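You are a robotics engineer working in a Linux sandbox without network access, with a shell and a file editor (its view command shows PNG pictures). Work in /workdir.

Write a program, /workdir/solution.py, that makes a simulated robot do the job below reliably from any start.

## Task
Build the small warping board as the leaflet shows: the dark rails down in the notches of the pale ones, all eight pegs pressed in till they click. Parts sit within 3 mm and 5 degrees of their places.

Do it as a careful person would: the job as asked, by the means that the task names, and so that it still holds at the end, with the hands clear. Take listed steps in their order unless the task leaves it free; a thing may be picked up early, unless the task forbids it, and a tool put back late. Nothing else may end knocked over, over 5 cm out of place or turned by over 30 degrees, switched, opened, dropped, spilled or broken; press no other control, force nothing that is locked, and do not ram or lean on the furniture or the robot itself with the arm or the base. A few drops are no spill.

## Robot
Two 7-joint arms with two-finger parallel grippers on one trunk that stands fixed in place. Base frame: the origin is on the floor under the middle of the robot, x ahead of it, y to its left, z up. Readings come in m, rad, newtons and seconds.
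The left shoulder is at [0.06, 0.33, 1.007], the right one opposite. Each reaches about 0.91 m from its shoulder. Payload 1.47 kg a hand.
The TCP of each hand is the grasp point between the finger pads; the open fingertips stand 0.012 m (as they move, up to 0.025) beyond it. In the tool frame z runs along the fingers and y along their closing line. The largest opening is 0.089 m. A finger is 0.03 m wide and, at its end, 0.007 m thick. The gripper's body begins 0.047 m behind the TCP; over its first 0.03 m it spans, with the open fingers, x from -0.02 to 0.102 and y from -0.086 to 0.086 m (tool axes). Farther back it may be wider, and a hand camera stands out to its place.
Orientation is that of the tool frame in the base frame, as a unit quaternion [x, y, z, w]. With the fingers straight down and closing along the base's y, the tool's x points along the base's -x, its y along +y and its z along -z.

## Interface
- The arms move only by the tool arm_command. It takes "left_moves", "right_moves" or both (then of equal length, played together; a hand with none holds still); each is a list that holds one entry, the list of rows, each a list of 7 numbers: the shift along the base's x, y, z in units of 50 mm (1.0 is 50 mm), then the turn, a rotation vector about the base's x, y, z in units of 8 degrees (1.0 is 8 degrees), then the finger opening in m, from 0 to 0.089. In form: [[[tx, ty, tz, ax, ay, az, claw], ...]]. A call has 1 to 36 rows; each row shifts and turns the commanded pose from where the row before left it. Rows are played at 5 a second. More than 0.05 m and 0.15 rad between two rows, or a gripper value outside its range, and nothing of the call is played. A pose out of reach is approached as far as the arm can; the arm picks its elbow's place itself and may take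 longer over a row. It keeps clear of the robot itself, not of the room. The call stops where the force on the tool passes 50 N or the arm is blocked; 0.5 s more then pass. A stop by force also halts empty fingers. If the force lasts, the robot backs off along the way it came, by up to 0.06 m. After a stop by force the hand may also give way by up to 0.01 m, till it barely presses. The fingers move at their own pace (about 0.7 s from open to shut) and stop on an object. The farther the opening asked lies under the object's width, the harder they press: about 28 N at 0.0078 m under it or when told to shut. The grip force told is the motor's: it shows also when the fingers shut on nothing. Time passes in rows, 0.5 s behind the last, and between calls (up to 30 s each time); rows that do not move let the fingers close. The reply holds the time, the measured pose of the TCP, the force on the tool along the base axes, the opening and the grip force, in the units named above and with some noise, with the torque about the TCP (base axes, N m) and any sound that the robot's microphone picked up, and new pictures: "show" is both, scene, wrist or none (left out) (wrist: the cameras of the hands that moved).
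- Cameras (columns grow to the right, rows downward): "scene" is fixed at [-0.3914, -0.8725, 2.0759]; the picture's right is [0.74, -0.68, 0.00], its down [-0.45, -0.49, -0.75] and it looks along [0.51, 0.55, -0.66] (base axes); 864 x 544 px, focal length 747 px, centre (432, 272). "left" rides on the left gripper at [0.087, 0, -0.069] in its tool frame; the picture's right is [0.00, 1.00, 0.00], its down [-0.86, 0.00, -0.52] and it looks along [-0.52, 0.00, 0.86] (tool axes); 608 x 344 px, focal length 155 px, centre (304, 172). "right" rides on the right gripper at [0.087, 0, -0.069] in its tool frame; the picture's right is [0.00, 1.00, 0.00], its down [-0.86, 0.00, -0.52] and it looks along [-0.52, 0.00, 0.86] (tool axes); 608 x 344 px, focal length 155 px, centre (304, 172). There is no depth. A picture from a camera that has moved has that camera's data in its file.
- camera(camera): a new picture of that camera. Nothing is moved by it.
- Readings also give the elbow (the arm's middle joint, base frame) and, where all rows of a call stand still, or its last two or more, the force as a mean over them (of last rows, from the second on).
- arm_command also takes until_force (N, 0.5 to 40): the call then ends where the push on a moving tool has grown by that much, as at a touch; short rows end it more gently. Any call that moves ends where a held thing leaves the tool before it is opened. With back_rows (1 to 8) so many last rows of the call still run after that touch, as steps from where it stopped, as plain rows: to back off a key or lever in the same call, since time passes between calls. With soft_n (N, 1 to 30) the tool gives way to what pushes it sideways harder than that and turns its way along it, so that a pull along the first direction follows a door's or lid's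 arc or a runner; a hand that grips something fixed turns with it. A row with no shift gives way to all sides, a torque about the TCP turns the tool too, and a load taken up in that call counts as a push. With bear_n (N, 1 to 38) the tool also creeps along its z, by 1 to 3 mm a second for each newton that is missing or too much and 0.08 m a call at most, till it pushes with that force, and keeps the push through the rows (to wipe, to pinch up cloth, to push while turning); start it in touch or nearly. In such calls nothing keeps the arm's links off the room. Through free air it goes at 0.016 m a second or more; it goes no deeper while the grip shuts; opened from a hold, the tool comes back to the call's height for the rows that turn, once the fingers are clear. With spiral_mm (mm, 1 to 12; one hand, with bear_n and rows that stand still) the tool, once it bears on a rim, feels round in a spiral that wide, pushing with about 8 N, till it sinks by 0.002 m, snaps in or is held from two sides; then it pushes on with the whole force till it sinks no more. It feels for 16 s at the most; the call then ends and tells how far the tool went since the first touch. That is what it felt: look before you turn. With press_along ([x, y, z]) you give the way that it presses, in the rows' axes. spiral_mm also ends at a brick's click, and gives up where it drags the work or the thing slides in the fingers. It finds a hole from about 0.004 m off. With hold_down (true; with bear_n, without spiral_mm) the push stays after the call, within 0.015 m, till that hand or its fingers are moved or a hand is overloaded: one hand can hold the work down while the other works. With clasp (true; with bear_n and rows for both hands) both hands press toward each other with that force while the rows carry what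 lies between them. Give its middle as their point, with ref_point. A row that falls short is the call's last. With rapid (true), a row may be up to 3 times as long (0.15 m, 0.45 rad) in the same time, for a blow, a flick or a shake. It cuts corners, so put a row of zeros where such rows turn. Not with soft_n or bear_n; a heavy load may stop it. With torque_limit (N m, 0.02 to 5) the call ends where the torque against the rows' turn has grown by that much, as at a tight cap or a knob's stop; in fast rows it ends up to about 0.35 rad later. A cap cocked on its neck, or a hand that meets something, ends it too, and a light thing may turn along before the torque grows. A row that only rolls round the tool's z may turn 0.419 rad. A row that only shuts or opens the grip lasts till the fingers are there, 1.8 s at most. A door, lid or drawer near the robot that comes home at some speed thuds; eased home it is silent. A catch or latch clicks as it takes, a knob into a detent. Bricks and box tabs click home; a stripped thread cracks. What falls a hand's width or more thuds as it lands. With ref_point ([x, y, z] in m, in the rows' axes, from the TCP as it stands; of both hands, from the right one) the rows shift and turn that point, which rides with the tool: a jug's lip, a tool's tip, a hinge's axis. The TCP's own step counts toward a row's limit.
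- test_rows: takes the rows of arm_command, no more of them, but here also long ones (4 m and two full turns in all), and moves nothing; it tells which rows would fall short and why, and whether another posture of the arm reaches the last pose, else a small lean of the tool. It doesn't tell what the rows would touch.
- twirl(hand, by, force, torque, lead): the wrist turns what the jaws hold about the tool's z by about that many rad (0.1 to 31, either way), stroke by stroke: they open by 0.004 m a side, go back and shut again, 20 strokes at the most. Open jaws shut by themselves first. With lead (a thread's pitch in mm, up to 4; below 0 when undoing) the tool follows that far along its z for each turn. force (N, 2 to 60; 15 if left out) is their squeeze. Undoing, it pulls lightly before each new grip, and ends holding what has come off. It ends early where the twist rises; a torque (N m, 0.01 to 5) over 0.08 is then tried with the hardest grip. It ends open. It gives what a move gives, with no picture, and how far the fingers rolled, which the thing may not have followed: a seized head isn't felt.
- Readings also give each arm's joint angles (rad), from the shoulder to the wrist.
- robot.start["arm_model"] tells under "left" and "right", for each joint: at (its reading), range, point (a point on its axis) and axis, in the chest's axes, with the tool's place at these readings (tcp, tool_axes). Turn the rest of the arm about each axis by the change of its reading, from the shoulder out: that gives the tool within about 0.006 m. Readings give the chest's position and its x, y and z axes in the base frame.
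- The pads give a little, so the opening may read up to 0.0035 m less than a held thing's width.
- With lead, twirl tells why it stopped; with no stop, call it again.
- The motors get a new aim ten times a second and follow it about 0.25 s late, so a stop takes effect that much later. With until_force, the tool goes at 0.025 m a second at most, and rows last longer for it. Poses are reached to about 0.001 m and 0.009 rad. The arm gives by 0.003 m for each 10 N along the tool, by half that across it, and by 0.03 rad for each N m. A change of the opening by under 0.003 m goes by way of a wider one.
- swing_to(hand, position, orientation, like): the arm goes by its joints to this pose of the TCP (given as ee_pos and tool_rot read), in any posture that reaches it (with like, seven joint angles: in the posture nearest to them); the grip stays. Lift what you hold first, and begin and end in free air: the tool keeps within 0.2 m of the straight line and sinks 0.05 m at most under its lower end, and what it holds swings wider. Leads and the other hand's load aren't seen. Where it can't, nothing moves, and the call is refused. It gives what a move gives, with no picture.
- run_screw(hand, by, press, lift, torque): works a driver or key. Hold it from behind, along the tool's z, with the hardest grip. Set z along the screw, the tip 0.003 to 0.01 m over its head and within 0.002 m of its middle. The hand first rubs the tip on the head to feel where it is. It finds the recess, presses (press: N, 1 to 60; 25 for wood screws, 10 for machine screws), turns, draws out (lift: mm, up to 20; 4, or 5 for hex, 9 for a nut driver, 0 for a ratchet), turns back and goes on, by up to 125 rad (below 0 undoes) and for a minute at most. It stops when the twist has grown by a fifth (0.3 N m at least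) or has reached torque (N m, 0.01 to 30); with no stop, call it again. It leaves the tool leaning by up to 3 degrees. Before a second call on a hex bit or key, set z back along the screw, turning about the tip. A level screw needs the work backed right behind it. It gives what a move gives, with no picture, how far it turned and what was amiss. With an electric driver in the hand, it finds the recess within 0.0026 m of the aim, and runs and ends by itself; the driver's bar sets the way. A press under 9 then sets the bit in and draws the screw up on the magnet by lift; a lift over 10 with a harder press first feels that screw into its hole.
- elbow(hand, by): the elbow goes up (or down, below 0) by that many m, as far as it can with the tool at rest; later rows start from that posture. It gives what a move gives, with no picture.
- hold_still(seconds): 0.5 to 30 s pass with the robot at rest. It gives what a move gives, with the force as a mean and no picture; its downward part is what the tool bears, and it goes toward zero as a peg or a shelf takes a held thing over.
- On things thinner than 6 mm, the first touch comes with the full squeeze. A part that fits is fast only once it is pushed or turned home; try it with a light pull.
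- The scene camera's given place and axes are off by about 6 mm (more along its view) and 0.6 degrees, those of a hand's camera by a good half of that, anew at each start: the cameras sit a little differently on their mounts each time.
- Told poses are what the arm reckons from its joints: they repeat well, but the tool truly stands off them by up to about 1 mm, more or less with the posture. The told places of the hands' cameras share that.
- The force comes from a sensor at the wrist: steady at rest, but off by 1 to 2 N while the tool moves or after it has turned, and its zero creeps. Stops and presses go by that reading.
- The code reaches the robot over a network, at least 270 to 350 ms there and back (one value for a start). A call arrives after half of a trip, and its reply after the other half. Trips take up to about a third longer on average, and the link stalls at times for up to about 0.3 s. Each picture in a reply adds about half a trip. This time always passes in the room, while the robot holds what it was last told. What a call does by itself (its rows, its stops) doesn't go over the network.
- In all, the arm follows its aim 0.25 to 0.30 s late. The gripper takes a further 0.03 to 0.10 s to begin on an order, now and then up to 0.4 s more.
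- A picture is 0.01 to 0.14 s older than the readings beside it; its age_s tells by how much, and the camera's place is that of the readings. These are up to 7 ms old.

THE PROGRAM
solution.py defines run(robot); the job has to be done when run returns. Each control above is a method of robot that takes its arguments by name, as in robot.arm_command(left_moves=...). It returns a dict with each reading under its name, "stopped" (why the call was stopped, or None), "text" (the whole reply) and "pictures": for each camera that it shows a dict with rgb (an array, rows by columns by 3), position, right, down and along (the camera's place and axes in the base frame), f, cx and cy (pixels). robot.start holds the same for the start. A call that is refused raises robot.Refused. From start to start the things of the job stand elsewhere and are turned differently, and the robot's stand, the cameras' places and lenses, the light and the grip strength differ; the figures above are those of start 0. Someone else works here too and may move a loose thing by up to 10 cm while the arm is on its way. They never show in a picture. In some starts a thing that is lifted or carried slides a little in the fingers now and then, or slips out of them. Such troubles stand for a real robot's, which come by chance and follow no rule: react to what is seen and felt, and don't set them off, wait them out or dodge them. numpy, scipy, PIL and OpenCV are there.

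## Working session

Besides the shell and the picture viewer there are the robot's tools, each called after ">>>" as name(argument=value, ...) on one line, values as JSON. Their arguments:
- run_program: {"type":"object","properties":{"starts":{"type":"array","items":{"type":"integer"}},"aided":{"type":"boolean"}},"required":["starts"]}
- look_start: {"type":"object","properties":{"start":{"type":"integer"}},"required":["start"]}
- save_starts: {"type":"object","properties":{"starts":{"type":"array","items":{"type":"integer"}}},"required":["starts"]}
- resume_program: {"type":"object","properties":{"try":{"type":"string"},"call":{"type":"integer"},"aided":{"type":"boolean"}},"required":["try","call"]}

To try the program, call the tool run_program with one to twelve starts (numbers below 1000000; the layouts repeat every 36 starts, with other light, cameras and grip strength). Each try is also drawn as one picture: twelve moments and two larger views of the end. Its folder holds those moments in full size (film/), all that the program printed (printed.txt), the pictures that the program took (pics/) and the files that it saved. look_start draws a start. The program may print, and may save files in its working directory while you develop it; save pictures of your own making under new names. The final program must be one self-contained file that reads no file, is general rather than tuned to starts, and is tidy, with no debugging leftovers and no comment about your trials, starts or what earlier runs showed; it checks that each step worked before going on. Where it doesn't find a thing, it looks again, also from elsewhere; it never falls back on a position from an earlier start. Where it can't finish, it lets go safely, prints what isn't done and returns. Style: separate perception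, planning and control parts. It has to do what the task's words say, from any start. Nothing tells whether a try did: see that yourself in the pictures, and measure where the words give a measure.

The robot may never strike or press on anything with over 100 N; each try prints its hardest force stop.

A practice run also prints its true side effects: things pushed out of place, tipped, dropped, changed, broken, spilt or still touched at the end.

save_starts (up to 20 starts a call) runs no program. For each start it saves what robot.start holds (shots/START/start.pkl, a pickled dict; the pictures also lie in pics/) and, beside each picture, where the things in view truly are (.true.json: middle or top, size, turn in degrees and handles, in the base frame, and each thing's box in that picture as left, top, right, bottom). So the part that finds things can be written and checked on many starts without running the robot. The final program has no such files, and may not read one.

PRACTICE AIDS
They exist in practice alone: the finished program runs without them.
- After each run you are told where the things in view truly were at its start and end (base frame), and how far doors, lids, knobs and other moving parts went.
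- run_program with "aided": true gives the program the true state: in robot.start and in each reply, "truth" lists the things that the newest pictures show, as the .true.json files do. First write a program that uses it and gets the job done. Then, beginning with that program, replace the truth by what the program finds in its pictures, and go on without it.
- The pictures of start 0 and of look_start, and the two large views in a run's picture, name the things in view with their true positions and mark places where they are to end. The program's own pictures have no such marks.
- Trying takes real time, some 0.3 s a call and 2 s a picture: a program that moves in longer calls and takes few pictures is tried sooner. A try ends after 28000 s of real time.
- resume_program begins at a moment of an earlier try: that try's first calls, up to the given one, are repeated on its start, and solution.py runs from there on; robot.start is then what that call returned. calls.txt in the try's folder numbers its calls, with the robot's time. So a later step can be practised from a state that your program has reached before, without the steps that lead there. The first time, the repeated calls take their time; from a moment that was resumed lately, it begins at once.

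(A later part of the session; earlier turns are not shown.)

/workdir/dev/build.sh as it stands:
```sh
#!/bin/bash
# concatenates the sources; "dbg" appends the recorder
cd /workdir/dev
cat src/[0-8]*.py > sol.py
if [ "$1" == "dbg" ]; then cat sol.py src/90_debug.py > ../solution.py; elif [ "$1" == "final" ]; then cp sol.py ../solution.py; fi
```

```bash
cd /workdir/dev; cat src/50_control.py src/60_job.py src/90_debug.py
```

```text
# =============================================================================
# Control: moving one arm
# =============================================================================

FAST, STEADY, SLOW = 0.04, 0.025, 0.005  # metres per row
MAX_ROWS, ROW_SHIFT, ROW_TURN = 36, 0.05, 8 * DEG


class Setback(Exception):
    """A step did not go as planned; the job has to take stock before it goes on."""


class Arm:
    """Moves one hand to poses and keeps its newest readings."""

    def __init__(self, robot, hand):
        self.robot, self.hand = robot, hand
        self.reply = robot.start
        self.error = Pose()
        self.opening = WIDEST_OPENING
        self._aim = self.told

    @property
    def told(self):
        turn = Rotation.from_quat(self.reply[f"{self.hand}_tool_rot"])
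        return Pose(self.reply[f"{self.hand}_ee_pos"], turn.as_matrix())

    @property
    def pose(self):
        """The tool's pose, corrected by what the hand's camera last showed."""
        return Pose(self.told.p + self.error.p, self.error.R @ self.told.R)

    @property
    def gap(self):
        return self.reply[f"{self.hand}_finger_gap"]

    @property
    def force(self):
        return np.array(self.reply.get(f"{self.hand}_mean force", self.reply[f"{self.hand}_force"]))

    @property
    def clicked(self):
        return any(word in str(self.reply.get("heard")) for word in ("snap", "click"))

    def correct(self, told, seen):
        self.error = Pose(seen.p - told.p, seen.R @ told.R.T)

    def _rest(self, count):
        return [[0.0] * 6 + [self.opening]] * count

    def _rows_to(self, goal, pace):
        goal = Pose(goal.p - self.error.p, self.error.R.T @ goal.R)
        shift, turn = goal.p - self._aim.p, rotation_vector(goal.R @ self._aim.R.T)
        count = int(max(np.linalg.norm(shift) / pace, np.linalg.norm(turn) / min(0.14, 5 * pace))) + 1
        self._aim = goal
        row = np.concatenate([shift / ROW_SHIFT, turn / ROW_TURN]) / count
        return [row.tolist() + [self.opening]] * count

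    def _play(self, rows, show="none", **options):
        """Plays rows, and tells why they were stopped, if they were."""
        for first in range(0, len(rows), MAX_ROWS):
            self.reply = self.robot.arm_command(
                **{f"{self.hand}_moves": [rows[first:first + MAX_ROWS]]}, **options,
                show=show if first + MAX_ROWS >= len(rows) else "none")
            if self.reply["stopped"]:
                self._aim = self.told
                break
        return self.reply["stopped"]

    def move(self, *goals, pace=FAST, rest=1, show="none"):
        """Goes through free air along the goals, pausing at each corner."""
        for way in (goals, goals[-1:]):
            rows = [row for goal in way for row in self._rows_to(goal, pace) + self._rest(1)]
            stopped = self._play(rows + self._rest(rest - 1), show)
            if stopped:
                raise Setback(f"the {self.hand} arm was {stopped}")
            miss = self._aim.inverse() @ self.told
            if np.linalg.norm(miss.p) < 0.0025 and np.linalg.norm(rotation_vector(miss.R)) < 0.02:
                self._aim = self._aim.toward(self.told, 0.3)
                return
            self._aim = self.told
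        raise Setback(f"the {self.hand} arm does not reach its goal")

    def settle(self, goal, points, tolerance, tries=10):
        """Comes down on the goal afresh until the points (tool frame) are that near their places."""
        for attempt in range(tries):
            miss = self.pose(points) - goal(points)
            level_miss = np.linalg.norm(miss[:, :2], axis=1).max()
            if level_miss < tolerance * (1 + attempt / tries) and np.abs(miss[:, 2]).max() < 0.0008:
                return
            self.move(goal.shifted(0.002 * UP + 0.0007 * heading(2.4 * attempt)), goal)

    def feel(self, goal, force, pace=SLOW):
        """Goes toward the goal, and tells whether it met that much force on the way."""
        return bool(self._play(self._rows_to(goal, pace) + self._rest(1), until_force=force))

    def push(self, *goals, pace=SLOW):
        """Aims at goals beyond a contact, so that the arm's spring presses."""
        self._play([row for goal in goals for row in self._rows_to(goal, pace)] + self._rest(2))

    def set_opening(self, opening):
        if opening != self.opening:
            self.opening = opening
            self._play(self._rest(1))

    def picture(self):
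        if self.hand not in self.reply.get("pictures", {}):
            self._play(self._rest(2), show="wrist")
        return self.reply["pictures"].pop(self.hand)


# =============================================================================
# The job
# =============================================================================

LOOK_DOWN = 31 * DEG  # the lean at which a hand's camera looks straight down


class Job:
    """Looks, plans one step, carries it out and checks it, until the board is built."""

    def __init__(self, robot):
        self.arms = {hand: Arm(robot, hand) for hand in SIDE}
        self.bench = Bench()
        self.reach = Reach(robot.start)
        self.planner = Planner(self.bench, self.reach)

    # ---- looking ------------------------------------------------------------

    def station(self, hand):
        """Where a hand overlooks the table and is out of the other's way."""
        return tool_pose(self.reach.shoulder[hand] + (0.43, -0.03 * SIDE[hand], 0.04), 0, LOOK_DOWN)

    def view(self, arm):
        picture = arm.picture()
        return self.bench.view(arm.hand, picture, arm.told)

    def unfold(self):
        """Brings each hand in from its side, and turns its camera outward the way its wrist allows."""
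        for hand, arm in self.arms.items():
            station = self.station(hand)
            height = max(arm.pose.p[2], station.p[2])
            inward = Pose((arm.pose.p[0] * 0.7 + station.p[0] * 0.3, station.p[1], height), arm.pose.R)
            half_turn = -SIDE[hand] * arm.reply[f"{hand}_joint angles"][6] / 2
            arm.move(inward, Pose(station.p, arm.pose.R).turned(half_turn * UP), station)

    def get_acquainted(self):
        """Finds everything, and calibrates the hand cameras on the rails."""
        for attempt in range(4):
            for hand, arm in self.arms.items():
                arm.move(self.station(hand).shifted(attempt * np.array([0.02, -0.03 * SIDE[hand], 0])),
                         rest=3, show="wrist")
            overview = [self.view(arm) for arm in self.arms.values()]
            if not self.bench.discover(overview):
                continue
            middle = np.mean([rail.pose.p for rail in self.bench.of_kind("pale")], 0)
            views = list(overview)
            for hand, arm in self.arms.items():
                y = SIDE[hand] * np.clip(SIDE[hand] * middle[1], 0.0, 0.1)
                spot = (0.61, y, self.bench.table_z + 0.16)
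                for yaw, lean in ((80, 0), (-20, 0), (-120, 0), (-35, 35)):
                    arm.move(tool_pose(spot, SIDE[hand] * yaw * DEG, lean * DEG), rest=3, show="wrist")
                    views.append(self.view(arm))
                arm.move(self.station(hand))
            if self.bench.calibrate(views):
                self.bench.track(overview)
                self.bench.measure_surroundings(overview)
                return True
        return False

    def look(self, arm, *needed):
        """Brings the bench up to date with a picture in which the needed things have to show."""
        view = self.view(arm)
        agreement = self.bench.track([view])
        arm.correct(view.told_tool, view.tool)
        for body in needed:
            if agreement[body].share < CONFIRMED:
                raise Setback(f"a {body.kind} part is not where it was expected")

    def take_stock(self):
        """Withdraws both hands and finds again whatever has moved."""
        for arm in self.arms.values():
            self.withdraw(arm)
        views = [self.view(arm) for arm in self.arms.values()]
        lost = self.bench.missing(self.bench.track(views))
        if lost:
            self.bench.search(views, lost)
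            self.bench.track(views)

    # ---- moving about -------------------------------------------------------

    def withdraw(self, arm):
        station = self.station(arm.hand)
        if np.linalg.norm(arm.pose.p - station.p) > 0.01:
            arm.move(*self.planner.route(arm.hand, arm.pose, station, arm.gap))

    def travel(self, arm, goal):
        """Takes a hand to a pose from where it is to look."""
        for other in self.arms.values():
            if other is not arm:
                self.withdraw(other)
        way = self.planner.route(arm.hand, arm.pose, goal, arm.gap)
        arm.move(*way, pace=STEADY if self.bench.load else FAST, rest=3, show="wrist")

    def grasp(self, arm, body, tool, width):
        """Lowers the open fingers around a body and closes them."""
        arm.move(tool.at_height(arm.pose.p[2]))
        if arm.feel(tool, 6):
            raise Setback("the fingers met something on the way down")
        arm.set_opening(0.0)
        if abs(arm.gap - width) > 0.004:
            arm.set_opening(width + 0.016)
            raise Setback(f"the fingers missed a {body.kind} part")
        in_hand = arm.pose.inverse() @ body.pose
        body.holder = None
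        self.bench.load = Load(arm.hand, body, in_hand)

    def release(self, arm, opening):
        load, self.bench.load = self.bench.load, None
        load.body.pose = arm.pose @ load.pose
        arm.set_opening(opening)

    # ---- rails --------------------------------------------------------------

    def drag_rail(self, step):
        arm = self.arms[step.hand]
        arm.set_opening(0.0)
        self.travel(arm, (step.rail.pose @ step.touch).raised(0.03))
        self.look(arm, step.rail)
        touch = step.rail.pose @ step.touch
        if not arm.feel(touch.raised(-0.008), 4):
            raise Setback("the fingertips found no rail to pull")
        pressing = arm.pose.raised(-0.004)
        arm.push(pressing, pressing.shifted(step.shift))
        arm.move(arm.pose.raised(0.04))
        self.take_stock()

    def move_rail(self, step):
        arm, rail = self.arms[step.hand], step.rail
        if not self.bench.holds(rail):
            arm.set_opening(RAIL_OPENING)
            self.travel(arm, (rail.pose @ step.grip).raised(0.04))
            self.look(arm, rail)
            self.grasp(arm, rail, rail.pose @ step.grip, RAIL_WIDTH)
        target = step.target
        goal = target @ self.bench.load.pose.inverse()
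        self.travel(arm, goal.raised(0.045).shifted(-0.03 * (rail.kind == "dark") * heading(tool_yaw(goal))))
        self.look(arm, rail, *(self.bench.of_kind("pale") if step.joins else ()))
        if step.joins:
            target = self.planner.joint_target(rail, target)
        goal = target @ self.bench.load.pose.inverse()
        if step.joins and rail.kind == "dark":
            self.seat_rail(arm, goal)
        else:
            self.lay_rail(arm, goal, precisely=step.joins)
        self.release(arm, RAIL_OPENING)
        self.bench.lay_flat(rail)
        arm.move(arm.pose.raised(0.07), rest=3, show="wrist")
        self.look(arm, rail)

    def lay_rail(self, arm, goal, precisely):
        arm.move(goal.raised(0.03))
        if arm.feel(goal.raised(0.001), 5) and arm.pose.p[2] > goal.p[2] + 0.003:
            raise Setback("the rail met something above the table")
        if precisely:
            arm.settle(goal.raised(0.001), joints("pale", self.bench.load.pose), 0.0002)

    def seat_rail(self, arm, goal):
        ends = joints("dark", self.bench.load.pose)
        arm.move(goal.raised(0.035))
        height = 0.020
        for attempt in range(12):
            arm.move(goal.raised(height + 0.002))
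            arm.settle(goal.raised(height + 0.002), ends, 0.0003)
            arm.feel(goal.raised(-0.003), 5)
            height = arm.pose.p[2] - goal.p[2]
            if height < 0.0015:
                return
        raise Setback("a dark rail does not go down into the notches")

    def build_frame(self):
        for attempt in range(12):
            if len(self.planner.joined_rails()) == 2:
                return True
            step = self.planner.rail_step(tolerance=0.001)
            if step is None:
                return False
            try:
                (self.drag_rail if isinstance(step, RailDrag) else self.move_rail)(step)
            except Setback as setback:
                print("setback:", setback)
                self.take_stock()
        return False

    # ---- pegs ---------------------------------------------------------------

    def upright_tool(self, tool, tip):
        """The tool pose nearest to the given one that holds the peg upright with its tip there."""
        axis = (tool @ self.bench.load.pose).R[:, 2]
        tool = tool.turned(unit(np.cross(axis, UP)) * np.arccos(np.clip(axis[2], -1, 1)))
        return tool.shifted(tip - tool(self.bench.load.pose.p))

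    def move_peg(self, step):
        arm, peg = self.arms[step.hand], step.peg
        space = Space(self.bench, [peg])
        tool = self.planner.best_yaw(space, arm.hand, peg_tool(peg.pose.p, 0, step.lean), peg.pose.p)[1]
        arm.set_opening(PEG_OPENING)
        self.travel(arm, tool.raised(0.05))
        self.look(arm, peg)
        self.grasp(arm, peg, peg_tool(peg.pose.p, tool_yaw(tool), step.lean), 2 * PEG_RADIUS)
        arm.move(arm.pose.raised(TENON_LENGTH + 0.012), pace=2 * SLOW)
        seat = hole_mouth(step.hole) - TENON_LENGTH * UP
        goal = self.planner.best_yaw(space, arm.hand, self.upright_tool(arm.pose, seat), seat)[1]
        self.travel(arm, goal.raised(TENON_LENGTH + 0.025))
        self.look(arm, peg, step.hole.rail)
        goal = self.upright_tool(goal, hole_mouth(step.hole) - TENON_LENGTH * UP)
        arm.move(goal.raised(TENON_LENGTH + 0.004))
        arm.feel(goal, 8)
        clicked = arm.clicked
        if arm.pose.p[2] > goal.p[2] + 0.013:
            raise Setback("a peg missed its hole")
        for depth in (0.008, 0.013, 0.018):
            if not clicked:
                arm.push(goal.raised(-depth))
                clicked = arm.clicked
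        arm.push(goal)
        if not clicked:
            raise Setback("a peg did not click")
        self.release(arm, PEG_OPENING)
        peg.pose, peg.holder = Pose(hole_mouth(step.hole) - TENON_LENGTH * UP), step.hole.rail
        arm.move(arm.pose.raised(0.05))

    def set_pegs(self):
        while self.planner.open_holes():
            step = self.planner.peg_step()
            if step is None:
                return False
            self.move_peg(step)
        return True

    def run(self):
        self.unfold()
        done = self.get_acquainted() and self.build_frame() and self.set_pegs()
        self.take_stock()
        print("done" if done else "not done")


def run(robot):
    Job(robot).run()


# ---- development recorder (not part of the final program) ----
import pickle as _pk, traceback as _tb, time as _tm
np.set_printoptions(precision=1, suppress=True, linewidth=250)
_LOG = []; _REC = []; _ST = {'t': 0, 'n': 0, 'truth': None}
def _log(*a): _LOG.append(f"[{_ST['n']} {_ST['t']}] " + ' '.join(str(x) for x in a))
class _Proxy:
    def __init__(s, r): s._r = r; s.start = r.start; s.Refused = r.Refused; _REC.append(('start', {}, {**r.start, 'pictures': dict(r.start.get('pictures', {}))}))
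    def __getattr__(s, n):
        def call(**kw):
            r = getattr(s._r, n)(**kw); _REC.append((n, kw, {**r, 'pictures': dict(r.get('pictures', {}))}))
            _ST['n'] += 1; _ST['t'] = r.get('time', _ST['t'])
            if r.get('truth'): _ST['truth'] = r['truth']
            if r.get('stopped') and 'as much as was asked' not in r['stopped']: _log('STOPPED', r['stopped'])
            if r.get('heard'): _log('heard', r['heard'])
            ex = {k: v for k, v in r.items() if not k.startswith(('left_', 'right_', 'chest', 'left joints', 'right joints')) and k not in ('stopped', 'text', 'time', 'truth', 'pictures', 'heard')}
            if ex: _log('EXTRA', ex)
            return r
        return call
def _ps(p): return f"{p.p*1000}y{p.yaw/DEG:.1f}"
def _ts(p): return f"{p.p*1000}y{tool_yaw(p)/DEG:.0f}l{np.arcsin(p.R[2,0])/DEG:.0f}"
def _fmt(x):
    if isinstance(x, Pose): return _ts(x) if x.R[2, 2] < -0.2 else _ps(x)
    if isinstance(x, Body): return x.kind + (_ps(x.pose) if x.kind != 'peg' else f"{x.pose.p*1000}ax{x.pose.R[:,2]*10}")
    if isinstance(x, Arm): return x.hand
    if isinstance(x, tuple) and hasattr(x, '_fields'): return type(x).__name__ + '(' + ' '.join(_fmt(v) for v in x) + ')'
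    if isinstance(x, (list, tuple)): return '[' + ' '.join(_fmt(v) for v in x) + ']'
    if isinstance(x, np.ndarray): return str(x * 1000).replace('\n', '')
    if isinstance(x, float): return f'{x:.4f}'
    return str(x) if not isinstance(x, View) else 'V'
def _wrap(cls, name, before=None, after=None):
    if not hasattr(cls, name): return
    f = getattr(cls, name)
    def g(self, *a, **k):
        c = before(self, *a, **k) if before else None
        t = _tm.process_time(); r = f(self, *a, **k); _ST['dt'] = _tm.process_time() - t
        if after: after(self, r, c, *a, **k)
        return r
    setattr(cls, name, g)
def _after_track(b, r, old, views, *a, **k):
    s = ' '.join(f"{x.kind[:2]}{'*' if b.holds(x) else ''}{int(g.share*100)}/{g.expected}" for x, g in r.items())
    _log(f"  track {_ST['dt']:.1f}s", s, 'play', (views[0].tool.p - views[0].told_tool.p) * 1000)
    if b.load and old:
        d = old.pose.inverse() @ b.load.pose
        _log('  load moved', d.p * 1000, 'deg', rotation_vector(d.R) / DEG, 'in tool', b.load.pose.p * 1000)
    if not any(p.holder in b.rails for p in b.pegs):
        A, B = b.of_kind('pale'); j = A.pose.local(joints('pale', B.pose)); j = j[np.argsort(j[:, 0])]
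        if abs(abs(j[0, 1]) - .144) < .01 and abs(j[0, 2]) < .001: _log('  pales: shear %.2f spacing %.2f %.2f' % (j[:, 0].mean() * 1000, *(np.abs(j[:, 1]) * 1000 - 144)))
_wrap(Bench, 'track', lambda b, *a, **k: b.load, _after_track)
for _c, _ns in ((Planner, 'rail_step peg_step choose_site'), (Bench, 'discover calibrate search _search_rail _search_peg')):
    for _n in _ns.split(): _wrap(_c, _n, None, lambda s, r, c, *a, _n=_n, **k: _log(_n, f"{_ST['dt']:.1f}s", _fmt(r)))
_wrap(Bench, 'measure_surroundings', None, lambda b, r, c, *a: _log('table', round(b.table_z, 4), _fmt(b.table_limits), _fmt(b.leaflet), _fmt(b.rails), _fmt(b.stand), [(c.mount.p * 1000, round(float(c.zoom), 4)) for c in b.calibration.values()]))
_wrap(Arm, 'feel', None, lambda a, r, c, goal, *x, **k: _log('  feel', r, 'off', (a.pose.p - goal.p) * 1000, 'F', a.force))
_wrap(Arm, 'push', None, lambda a, r, c, *g, **k: _log('  push off', (a.pose.p - g[-1].p) * 1000, 'z %.1f' % (a.pose.p[2] * 1000), 'F', a.force))
_wrap(Arm, 'settle', lambda *a, **k: _ST['n'], lambda a, r, c, goal, pts, *x, **k: _log('  settle', _ST['n'] - c, _fmt(a.pose(pts) - goal(pts))))
_wrap(Job, 'take_stock', lambda *a, **k: _log('TAKE STOCK'))
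_si = Setback.__init__
def _sinit(s, *a): _si(s, *a); _log('SETBACK', *a)
Setback.__init__ = _sinit
_run = run
def run(robot):
    try: _run(_Proxy(robot))
    except Exception: _log(_tb.format_exc()); print('CRASH', _tb.format_exc()[-300:])
    finally:
        if not getattr(robot, 'start', {}).get('replay'):
            open('log.txt', 'w').write('\n'.join(_LOG) + '\n'); _pk.dump(_REC, open('rec.pkl', 'wb'))
```

```bash
cd /workdir/dev; cat t_plan.py common.py mont.py; ./build.sh dbg; python t_plan.py 34 2>&1 | tail -20
```

```text
# dry run of the planner on the true layouts
import sys,time
sys.path.insert(0,'/workdir')
import solution as S
from solution import *
from common import load
def bench_of(s):
    d,th=load(s); b=Bench(); b.table_z=.74
    b.rails=[Body(t['name'].split()[1],Pose.level(t['centre'],t['yaw']*DEG)) for t in th if 'rail' in t['name']]
    pg=[t for t in th if t['name']=='board peg']; c=np.mean([t['centre'] for t in pg],0)
    b.stand=Body('stand',Pose.level((c[0],c[1],.7525),(pg[0]['yaw']+90)*DEG))
    b.pegs=[Body('peg',Pose((*t['centre'][:2],.747)),b.stand) for t in pg]
    # table edge from the start pictures
    v=b.view('right',d['pictures']['right'],Pose((.7,-.1,1)))
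    lay=TopMap.layer([v],'table',.74); xs=TopMap.X[:,0]; ys=TopMap.Y[0]
    near=xs[np.argmax(lay[:,np.abs(ys-d['right_ee_pos'][1])<.06].mean(1)>.5)]
    right=ys[np.argmax(lay[(xs>near+.005)&(xs<near+.03)].mean(0)>.5)]
    co=np.vstack([x.corners() for x in b.bodies]).max(0)
    b.table_limits=np.array([(near,right),(max(co[0],near+.35),co[1]+.02)])
    b.leaflet=Area(Pose((near+.44,right+.63,.74)),np.array([.1,.23]))
    return d,b
def dry(s,verbose=False):
    d,b=bench_of(s); P=Planner(b,Reach(d)); out=[]; t0=time.time()
    for k in range(12):
        if len(P.joined_rails())==2: break
        st=P.rail_step(.001)
        if verbose: print(S._fmt(st))
        if st is None: out.append('NONE'); break
        if isinstance(st,RailDrag): st.rail.pose=st.rail.pose.shifted(st.shift); out.append(f'DRAG{st.rail.kind[0]}{st.hand[0]}')
        else:
            b.load=Load(st.hand,st.rail,st.grip.inverse()); w=P.route(st.hand,st.rail.pose@st.grip,(st.target@st.grip).raised(.045),.036); b.load=None
            st.rail.pose=st.target; out.append(f"{st.rail.kind[0]}{'J' if st.joins else '-'}{st.hand[0]}{np.arcsin(st.grip.R[2,0])/DEG:.0f}/{abs(st.grip.p[0])*1000:.0f}"+('^' if max(p.p[2] for p in w)>.84 else ''))
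    c=np.mean([r.pose.p for r in b.rails],0); out.append(f'| {c[0]:.3f} {c[1]:.2f} {wrap(b.of_kind("pale")[0].pose.yaw-np.pi/2,np.pi)/DEG:.0f} edge {b.table_limits[0,0]:.3f} |')
    while len(P.joined_rails())==2 and P.open_holes():
        st=P.peg_step()
        if st is None: out.append('NONE'); break
        sp=Space(b,[st.peg]); tip=hole_mouth(st.hole)-TENON_LENGTH*UP
        a,g=(P.best_yaw(sp,st.hand,peg_tool(q,0,st.lean),q)[1] for q in (st.peg.pose.p,tip))
        b.load=Load(st.hand,st.peg,a.inverse()@st.peg.pose); w=P.route(st.hand,a.raised(.03),g.raised(.043),.017); b.load=None
        st.peg.pose,st.peg.holder=Pose(tip),st.hole.rail; out.append(f'{st.hand[0]}{st.lean/DEG:.0f}'+('^' if max(p.p[2] for p in w)>.9 else ''))
    print(s,' '.join(out),f'{time.time()-t0:.0f}s',flush=True)
if __name__=='__main__':
    for s in (map(int,sys.argv[1:]) if len(sys.argv)>1 else range(36)): dry(s,len(sys.argv)>1)
import json,pickle,cv2,numpy as np
def load(s):
    d=pickle.load(open(f'/workdir/shots/{s}/start.pkl','rb'))
    th={}
    for c in ['scene','left','right']:
        for t in json.load(open(f'/workdir/shots/{s}/pics/000_{c}.true.json'))['things']:
            th[(t['name'],tuple(t['centre']))]=t
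    return d,list(th.values())
def proj(p,P):
    D=np.asarray(P,float)-np.array(p['position'])
    z=D@np.array(p['along'])
    return np.stack([p['cx']+p['f']*(D@np.array(p['right']))/z,p['cy']+p['f']*(D@np.array(p['down']))/z],-1),z
def ortho(p,z,x0=0.4,x1=1.15,y0=-0.75,y1=0.75,res=0.002):
    xs=np.arange(x1,x0,-res); ys=np.arange(y1,y0,-res)
    X,Y=np.meshgrid(xs,ys,indexing='ij')
    uv,d=proj(p,np.stack([X,Y,np.full_like(X,z)],-1))
    uv[d<0.01]=-10
    return cv2.remap(p['rgb'],(uv[...,0]-.5).astype('f4'),(uv[...,1]-.5).astype('f4'),cv2.INTER_CUBIC)
import sys, cv2, numpy as np
def mont(files, out, cols=3, scale=1.0):
    ims=[cv2.imread(f) if isinstance(f,str) else f for f in files]
    ims=[cv2.resize(i,None,fx=scale,fy=scale,interpolation=cv2.INTER_AREA if scale<1 else cv2.INTER_CUBIC) for i in ims]
    h=max(i.shape[0] for i in ims); w=max(i.shape[1] for i in ims)
    rows=(len(ims)+cols-1)//cols
    M=np.zeros((rows*h,cols*w,3),np.uint8)
    for k,i in enumerate(ims):
        M[(k//cols)*h:(k//cols)*h+i.shape[0],(k%cols)*w:(k%cols)*w+i.shape[1]]=i
    cv2.imwrite(out,M)
if __name__=='__main__':
    mont(sys.argv[4:],sys.argv[1],int(sys.argv[2]),float(sys.argv[3]))
RailMove(pale[ 633. -113.  750.]y-70.0 left [ 0.   0.  19.5]y0l15 [ 605.5 -100.   750. ]y-90.0 False)
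None
34 p-l15/0 NONE | 0.686 -0.23 0 edge 0.548 | 1s
```

>>> run_program(starts=[0,5,18], aided=true)

```text
start 0: the program ran to its end; ended at 356 s after 159 calls; force stops 0; side effects: sb peg3 is still touched; picture: runs/009_start0/film.png
truly, at the start (base frame, m): long pale rail middle [0.628, 0.109, 0.75], turned -107.0 degrees; long pale rail middle [0.757, 0.018, 0.75], turned -77.0 degrees; short dark rail middle [0.785, -0.204, 0.75], turned 165.0 degrees; short dark rail middle [0.708, -0.325, 0.75], turned 23.0 degrees; board peg middle [0.622, 0.469, 0.793], turned 179.0 degrees; board peg middle [0.621, 0.419, 0.793], turned 179.0 degrees; board peg middle [0.621, 0.369, 0.793], turned 179.0 degrees; board peg middle [0.62, 0.319, 0.793], turned 179.0 degrees; board peg middle [0.682, 0.469, 0.793], turned 179.0 degrees; board peg middle [0.681, 0.419, 0.793], turned 179.0 degrees; board peg middle [0.681, 0.369, 0.793], turned 179.0 degrees; board peg middle [0.68, 0.319, 0.793], turned 179.0 degrees; door middle [0.1, 0.772, 0.999], turned to 0.0 degrees (shut 0.0, open 100.0); door lever middle [0.389, 0.772, 1.021], turned to -0.0 degrees (shut 0.0, open 40.0)
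truly, at the end (base frame, m): long pale rail middle [0.603, 0.099, 0.75], turned -90.0 degrees; long pale rail middle [0.747, 0.1, 0.75], turned -90.0 degrees; short dark rail middle [0.675, -0.015, 0.75], turned -180.0 degrees; short dark rail middle [0.674, 0.214, 0.75], turned 0.0 degrees; board peg middle [0.621, 0.419, 0.793], turned 179.0 degrees; board peg middle [0.621, 0.369, 0.793], turned 179.0 degrees; board peg middle [0.747, -0.016, 0.831], turned 114.0 degrees; board peg middle [0.681, 0.419, 0.793], turned 179.0 degrees; board peg middle [0.681, 0.369, 0.793], turned 179.0 degrees; board peg middle [0.68, 0.319, 0.793], turned 179.0 degrees; leaflet middle [0.966, 0.23, 0.873], turned -90.0 degrees; peg stand middle [0.651, 0.394, 0.752], turned -91.0 degrees
truly, parts that move: door turns from 0 (shut) to 100 (open) degrees: 0 at the start, 0 to 0 on the way, 0 at the end; door lever turns from 0 (shut) to 40 (open) degrees: -0 at the start, -0 to -0 on the way, -0 at the end
CRASH ^^
  File "solution.py", line 1484, in move_peg
    self.look(arm, peg, step.hole.rail)
    ~~~~~~~~~^^^^^^^^^^^^^^^^^^^^^^^^^^
  File "solution.py", line 1347, in look
    raise Setback(f"a {body.kind} part is not where it was expected")
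<run_path>.Setback: a dark part is not where it was expected

start 5: the program ran to its end; ended at 309 s after 134 calls; force stops 0; side effects: sb peg2 is still touched; picture: runs/009_start5/film.png
truly, at the start (base frame, m): long pale rail middle [0.606, -0.021, 0.75], turned -93.0 degrees; long pale rail middle [0.726, -0.008, 0.75], turned 87.0 degrees; short dark rail middle [0.748, -0.277, 0.75], turned -1.0 degrees; short dark rail middle [0.632, -0.353, 0.75], turned -9.0 degrees; board peg middle [0.625, 0.33, 0.793], turned -155.0 degrees; board peg middle [0.646, 0.285, 0.793], turned -155.0 degrees; board peg middle [0.667, 0.239, 0.793], turned -155.0 degrees; board peg middle [0.689, 0.194, 0.793], turned -155.0 degrees; board peg middle [0.68, 0.355, 0.793], turned -155.0 degrees; board peg middle [0.701, 0.31, 0.793], turned -155.0 degrees; board peg middle [0.722, 0.265, 0.793], turned -155.0 degrees; board peg middle [0.743, 0.219, 0.793], turned -155.0 degrees; door lever middle [0.339, 0.722, 1.021], turned to -0.0 degrees (shut 0.0, open 40.0); door middle [0.05, 0.722, 0.999], turned to 0.0 degrees (shut 0.0, open 100.0)
truly, at the end (base frame, m): long pale rail middle [0.583, 0.0, 0.75], turned -92.0 degrees; long pale rail middle [0.726, -0.007, 0.75], turned 88.0 degrees; short dark rail middle [0.65, -0.118, 0.75], turned -3.0 degrees; short dark rail middle [0.659, 0.11, 0.75], turned -3.0 degrees; board peg middle [0.625, 0.33, 0.793], turned -155.0 degrees; board peg middle [0.646, 0.285, 0.793], turned -155.0 degrees; board peg middle [0.722, -0.121, 0.831], turned 109.0 degrees; board peg middle [0.578, -0.114, 0.789], turned -163.0 degrees; board peg middle [0.68, 0.355, 0.793], turned -155.0 degrees;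 board peg middle [0.701, 0.31, 0.793], turned -155.0 degrees; board peg middle [0.722, 0.265, 0.793], turned -155.0 degrees; board peg middle [0.743, 0.219, 0.793], turned -155.0 degrees; leaflet middle [0.936, 0.187, 0.873], turned -90.0 degrees; peg stand middle [0.684, 0.275, 0.752], turned -65.0 degrees
truly, parts that move: door lever turns from 0 (shut) to 40 (open) degrees: -0 at the start, -0 to -0 on the way, -0 at the end; door turns from 0 (shut) to 100 (open) degrees: 0 at the start, 0 to 0 on the way, 0 at the end
CRASH ^^
  File "solution.py", line 1484, in move_peg
    self.look(arm, peg, step.hole.rail)
    ~~~~~~~~~^^^^^^^^^^^^^^^^^^^^^^^^^^
  File "solution.py", line 1347, in look
    raise Setback(f"a {body.kind} part is not where it was expected")
<run_path>.Setback: a dark part is not where it was expected

start 18: the program ran to its end; ended at 301 s after 135 calls; force stops 0; side effects: sb peg3 is still touched; picture: runs/009_start18/film.png
truly, at the start (base frame, m): long pale rail middle [0.579, 0.008, 0.75], turned -87.0 degrees; long pale rail middle [0.738, 0.095, 0.75], turned 93.0 degrees; short dark rail middle [0.667, -0.239, 0.75], turned 13.0 degrees; short dark rail middle [0.705, -0.372, 0.75], turned 12.0 degrees; board peg middle [0.557, 0.41, 0.793], turned 175.0 degrees; board peg middle [0.553, 0.36, 0.793], turned 175.0 degrees; board peg middle [0.55, 0.31, 0.793], turned 175.0 degrees; board peg middle [0.546, 0.26, 0.793], turned 175.0 degrees; board peg middle [0.617, 0.405, 0.793], turned 175.0 degrees; board peg middle [0.613, 0.355, 0.793], turned 175.0 degrees; board peg middle [0.609, 0.305, 0.793], turned 175.0 degrees; board peg middle [0.605, 0.255, 0.793], turned 175.0 degrees; peg stand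 middle [0.581, 0.333, 0.752], turned -95.0 degrees
truly, at the end (base frame, m): long pale rail middle [0.578, 0.009, 0.75], turned -87.0 degrees; long pale rail middle [0.722, 0.018, 0.75], turned 93.0 degrees; short dark rail middle [0.656, -0.101, 0.75], turned 3.0 degrees; short dark rail middle [0.643, 0.127, 0.75], turned 3.0 degrees; board peg middle [0.557, 0.41, 0.793], turned 176.0 degrees; board peg middle [0.554, 0.36, 0.793], turned 176.0 degrees; board peg middle [0.55, 0.31, 0.793], turned 176.0 degrees; board peg middle [0.733, -0.101, 0.807], turned 111.0 degrees; board peg middle [0.617, 0.405, 0.793], turned 176.0 degrees; board peg middle [0.613, 0.355, 0.793], turned 176.0 degrees; board peg middle [0.609, 0.305, 0.793], turned 176.0 degrees; board peg middle [0.585, -0.105, 0.789], turned 104.0 degrees; leaflet middle [0.926, 0.164, 0.873], turned -91.0 degrees
CRASH 
                                                            ~~~~~~~~~~~~~^^
  File "solution.py", line 1507, in set_pegs
    self.move_peg(step)
    ~~~~~~~~~~~~~^^^^^^
  File "solution.py", line 1490, in move_peg
    raise Setback("a peg missed its hole")
<run_path>.Setback: a peg missed its hole
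```

```bash
cd /workdir/runs; cut -c1-260 009_start0/log.txt
```

```text
[4 18.8] _search_rail 1.2s [762.7  24.9 742. ]y105.3
[4 18.8] _search_rail 1.1s [626.2 108.8 767.2]y73.5
[4 18.8] _search_rail 0.8s [ 791.7 -204.   752.2]y164.8
[4 18.8] _search_rail 0.8s [ 713.7 -321.1  755.8]y23.4
[4 18.8] discover 5.8s True
[14 64.2] calibrate 2.6s True
[14 64.2]   track 0.7s pa99/367 pa99/466 da94/284 da97/283 pe96/57 pe89/56 pe100/57 pe96/55 pe91/59 pe98/57 pe80/83 pe93/79 st98/235 play [-0.1  0.   0.9]
[14 64.2] table 0.7401 [[ 545.  -395. ] [ 895.   514.9]] Area([965.  211.2 740.1]y0.0 [100.  238.7]) [pale[757.7  17.7 750.1]y103.4 pale[628.7 108.6 750.1]y73.3 dark[ 785.6 -204.1  750.1]y164.6 dark[ 708.9 -325.7  750.1]y23.3] stand[651.1 394.5 752.6]y-90.4 [(
[14 64.2] choose_site 0.2s [675.  100.  750.1]y90.0
[14 64.2] rail_step 0.4s RailMove(pale[628.7 108.6 750.1]y73.3 right [ 0.   0.  19.5]y0l15 [603.  100.  750.1]y90.0 False)
[16 73.5]   track 0.3s pa97/185 pa93/184 da0/0 da0/0 pe0/0 pe0/0 pe0/0 pe0/0 pe0/0 pe0/0 pe0/0 pe0/0 st0/0 play [-0.   0.  -0.5]
[18 78.2]   feel False off [ 0.3 -0.3 -1.3] F [0.1 0.1 0.1]
[20 82.6]   track 0.3s pa99/149 pa*84/135 da0/0 da0/0 pe0/0 pe0/0 pe0/0 pe0/0 pe0/0 pe0/0 pe0/0 pe0/0 st0/0 play [0. 0. 0.]
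[20 82.6]   load moved [ 0.5  0.1 -0. ] deg [0.  0.1 0. ] in tool [-4.  -0.6 18.1]
[22 86.8]   feel False off [ 0.2 -0.5 -0.5] F [ 0.1  0.3 -0.4]
[24 90.1]   track 0.3s pa97/180 pa96/231 da0/0 da0/0 pe0/0 pe0/0 pe0/0 pe0/0 pe0/0 pe0/0 pe0/0 pe0/0 st0/0 play [-0.   0.  -0.4]
[24 90.1] choose_site 0.2s [675.  100.  750.1]y90.0
[24 90.1] rail_step 0.2s RailMove(pale[756.9  17.7 750.1]y103.3 left [25.   0.  20.7]y-180l30 [747.  100.  750.1]y90.0 True)
[27 99.7]   track 0.3s pa98/193 pa88/127 da100/25 da0/0 pe0/0 pe0/0 pe0/0 pe0/0 pe0/0 pe0/0 pe0/0 pe0/0 st0/0 play [-0.   0.  -0.4]
[29 104.2]   feel False off [ 0.6 -0.  -0.1] F [0.1 0.1 0.1]
[31 109.1]   track 0.2s pa*76/150 pa90/211 da0/0 da0/0 pe0/0 pe0/0 pe0/0 pe0/0 pe0/0 pe0/0 pe0/0 pe0/0 st0/0 play [ 0.   0.  -0.4]
[31 109.1]   load moved [ 0.3 -1.2  0.5] deg [-0.2  0.  -0.1] in tool [11.1 -0.5 29.9]
[33 113.2]   feel False off [0.1 0.1 0.2] F [ 0.1 -0.2 -1.1]
[40 125.4]   settle 7 [[ 0.1 -0.   0.2] [-0.  -0.  -0. ]]
[42 128.7]   track 0.3s pa97/225 pa95/223 da0/0 da0/0 pe0/0 pe0/0 pe0/0 pe0/0 pe0/0 pe0/0 pe0/0 pe0/0 st0/0 play [ 0.   0.  -0.4]
[42 128.7]   pales: shear 0.53 spacing -0.34 -0.74
[42 128.7] choose_site 0.0s [675.1  99.6 750.1]y90.3
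[42 128.7] rail_step 0.1s RailMove(dark[ 784.4 -204.3  750.1]y164.6 right [ 0.   0.  19.5]y-180l15 [675.9 -14.1 750.1]y-179.9 True)
[44 136.8]   track 0.3s pa97/93 pa0/0 da99/153 da61/136 pe0/0 pe0/0 pe0/0 pe0/0 pe0/0 pe0/0 pe0/0 pe0/0 st0/0 play [-0.  -0.  -0.3]
[44 136.8]   pales: shear 1.43 spacing -1.00 -1.56
[46 141.5]   feel False off [-0.3  0.4  0.6] F [-0.1  0.   0.2]
[48 147.4]   track 0.3s pa73/190 pa98/174 da*78/89 da100/40 pe0/0 pe0/0 pe0/0 pe0/0 pe0/0 pe0/0 pe0/0 pe0/0 st4/33 play [ 0.   0.1 -0.1]
[48 147.4]   load moved [-0.5 -0.4  0.4] deg [ 0.  -0.3  0.2] in tool [-4.4 -0.2 19.6]
[48 147.4]   pales: shear 0.70 spacing -0.09 -0.56
[55 159.6]   settle 5 [[-0.1 -0.1  0.5] [-0.1 -0.3 -0.7]]
[56 161.5] EXTRA {'stopped in row 5 (right hand)': "the force on the tool changed by as much as was asked; the commanded pose now lies on the row's line, as far along as the tool got"}
[56 161.5]   feel True off [-0.1  1.  13. ] F [0.  0.6 0.1]
[66 178.7]   settle 9 [[-0.3 -0.1 -0.1] [-0.3 -0.5 -0.1]]
[67 180.1] EXTRA {'stopped in row 3 (right hand)': "the force on the tool changed by as much as was asked; the commanded pose now lies on the row's line, as far along as the tool got"}
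[67 180.1]   feel True off [ 0.6 -0.4 13.5] F [0.3 0.4 0.2]
[71 186.7]   settle 3 [[-0.3 -0.1  0.2] [-0.3 -0.2 -0.4]]
[72 188.8] EXTRA {'stopped in row 5 (right hand)': "the force on the tool changed by as much as was asked; the commanded pose now lies on the row's line, as far along as the tool got"}
[72 188.8]   feel True off [0.1 0.6 3.3] F [-0.3 -0.2 -0.3]
[74 192.1]   track 0.3s pa95/212 pa94/175 da84/157 da90/106 pe0/0 pe0/0 pe0/0 pe0/0 pe0/0 pe0/0 pe87/8 pe0/0 st62/35 play [-0.   0.  -0.3]
[74 192.1]   pales: shear 0.72 spacing 0.47 -0.83
[74 192.1] rail_step 0.0s RailMove(dark[ 708.  -326.1  750.1]y23.2 right [-25.    0.   20.2]y0l42 [674.7 213.5 750.1]y0.1 True)
[75 196.0]   track 0.3s pa72/86 pa88/25 da100/91 da98/130 pe0/0 pe0/0 pe0/0 pe0/0 pe0/0 pe0/0 pe0/0 pe0/0 st0/0 play [-0.   0.1 -0.2]
[75 196.0]   pales: shear -0.46 spacing 0.97 2.09
[77 200.8]   feel False off [-0.4  0.3  0.4] F [-0.3 -0.3  0.5]
[79 209.9]   track 0.4s pa96/184 pa55/147 da90/142 da*92/97 pe0/0 pe100/8 pe100/9 pe100/6 pe100/17 pe82/26 pe78/43 pe65/46 st72/80 play [-0.1  0.1 -0.2]
[79 209.9]   load moved [0.5 0.2 0.3] deg [ 0.   0.2 -0.1] in tool [ 5.2  0.  32.6]
[79 209.9]   pales: shear 0.37 spacing 0.60 -0.55
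[88 226.2]   settle 7 [[-0.3  0.2 -0.1] [-0.3 -0.3 -0.4]]
[89 228.0] EXTRA {'stopped in row 5 (right hand)': "the force on the tool changed by as much as was asked; the commanded pose now lies on the row's line, as far along as the tool got"}
[89 228.0]   feel True off [ 0.8 -0.1 13.2] F [ 0.   0.5 -0.1]
[93 235.4]   settle 3 [[-0.1  0.4 -0.3] [-0.1 -0.1 -0.3]]
[94 237.0] EXTRA {'stopped in row 4 (right hand)': "the force on the tool changed by as much as was asked; the commanded pose now lies on the row's line, as far along as the tool got"}
[94 237.0]   feel True off [ 0.5  0.8 13.4] F [-0.2 -0.1  0.5]
[103 252.3]   settle 8 [[ 0.2 -0.2  0.2] [ 0.2 -0.4  0.2]]
[104 253.8] EXTRA {'stopped in row 3 (right hand)': "the force on the tool changed by as much as was asked; the commanded pose now lies on the row's line, as far along as the tool got"}
[104 253.8]   feel True off [ 0.6  0.2 13.4] F [-0.1  0.3  0.4]
[114 270.9]   settle 9 [[ 0.1  0.4  0.4] [ 0.1  0.2 -0.5]]
[115 272.5] EXTRA {'stopped in row 4 (right hand)': "the force on the tool changed by as much as was asked; the commanded pose now lies on the row's line, as far along as the tool got"}
[115 272.5]   feel True off [ 0.   0.5 13.3] F [ 0.1 -0.8 -0.1]
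[121 282.6]   settle 5 [[-0.3  0.1 -0.1] [-0.3 -0.2  0.5]]
[122 284.1] EXTRA {'stopped in row 3 (right hand)': "the force on the tool changed by as much as was asked; the commanded pose now lies on the row's line, as far along as the tool got"}
[122 284.1]   feel True off [-0.1  0.2 13.3] F [-0.6 -0.1  0.4]
[125 288.9]   settle 2 [[ 0.2  0.   0.2] [ 0.2 -0.2 -0.1]]
[126 290.5] EXTRA {'stopped in row 4 (right hand)': "the force on the tool changed by as much as was asked; the commanded pose now lies on the row's line, as far along as the tool got"}
[126 290.5]   feel True off [ 0.1  0.3 13.2] F [-0.5 -0.1  0.8]
[135 305.9]   settle 8 [[ 0.  -0.1  0.1] [ 0.  -0.   0.1]]
[136 307.4] EXTRA {'stopped in row 3 (right hand)': "the force on the tool changed by as much as was asked; the commanded pose now lies on the row's line, as far along as the tool got"}
[136 307.4]   feel True off [-0.1  0.4 12.8] F [ 0.4 -0.4 -0.1]
[140 314.0]   settle 3 [[-0.3  0.2  0.1] [-0.3  0.3  0.1]]
[141 315.5] EXTRA {'stopped in row 3 (right hand)': "the force on the tool changed by as much as was asked; the commanded pose now lies on the row's line, as far along as the tool got"}
[141 315.5]   feel True off [-0.2  0.2 13. ] F [ 0.4 -0.1  0.5]
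[148 327.3]   settle 6 [[ 0.   0.2  0.1] [ 0.  -0.   0.7]]
[149 329.3]   feel False off [0.2 0.5 3. ] F [-1.1 -0.9  3.1]
[151 333.0]   track 0.3s pa97/201 pa89/107 da83/124 da85/147 pe100/12 pe0/0 pe100/11 pe70/10 pe100/15 pe72/18 pe90/32 pe82/46 st95/67 play [-0.   0.1 -0.4]
[151 333.0]   pales: shear 0.36 spacing 0.22 -0.02
[151 333.0] peg_step 0.1s PegMove(peg[619.7 319.6 747.1]ax[ 0.  0. 10.] left 0.4363 Hole(dark[675.2 -14.4 750.1]y-179.6 -0.0720))
[154 342.1]   track 0.4s pa98/173 pa0/44 da100/37 da95/108 pe96/54 pe100/53 pe95/60 pe93/61 pe100/66 pe86/65 pe96/66 pe86/66 st87/90 play [-0.1  0.2  0.6]
[154 342.1]   pales: shear 0.57 spacing 0.37 0.79
[156 347.4]   feel False off [ 0.   0.1 -0.4] F [-0.1 -0.2  0.3]
[159 355.3]   track 0.3s pa80/180 pa81/11 da33/51 da96/55 pe0/0 pe0/0 pe0/0 pe0/0 pe0/0 pe0/0 pe*84/38 pe0/0 st0/0 play [0.  0.  0.3]
[159 355.3]   load moved [-0.7  0.2  3.5] deg [-0.9 -0.7 -0. ] in tool [-30.1  -1.   70.9]
[159 355.3]   pales: shear -0.95 spacing -0.96 0.80
[159 355.3] SETBACK a dark part is not where it was expected
[159 355.3] Traceback (most recent call last):
  File "solution.py", line 1581, in run
    try: _run(_Proxy(robot))
         ~~~~^^^^^^^^^^^^^^^
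  File "solution.py", line 1518, in run
    Job(robot).run()
    ~~~~~~~~~~~~~~^^
  File "solution.py", line 1512, in run
    done = self.get_acquainted() and self.build_frame() and self.set_pegs()
                                                            ~~~~~~~~~~~~~^^
  File "solution.py", line 1507, in set_pegs
    self.move_peg(step)
    ~~~~~~~~~~~~~^^^^^^
  File "solution.py", line 1484, in move_peg
    self.look(arm, peg, step.hole.rail)
    ~~~~~~~~~^^^^^^^^^^^^^^^^^^^^^^^^^^
  File "solution.py", line 1347, in look
    raise Setback(f"a {body.kind} part is not where it was expected")
<run_path>.Setback: a dark part is not where it was expected
```

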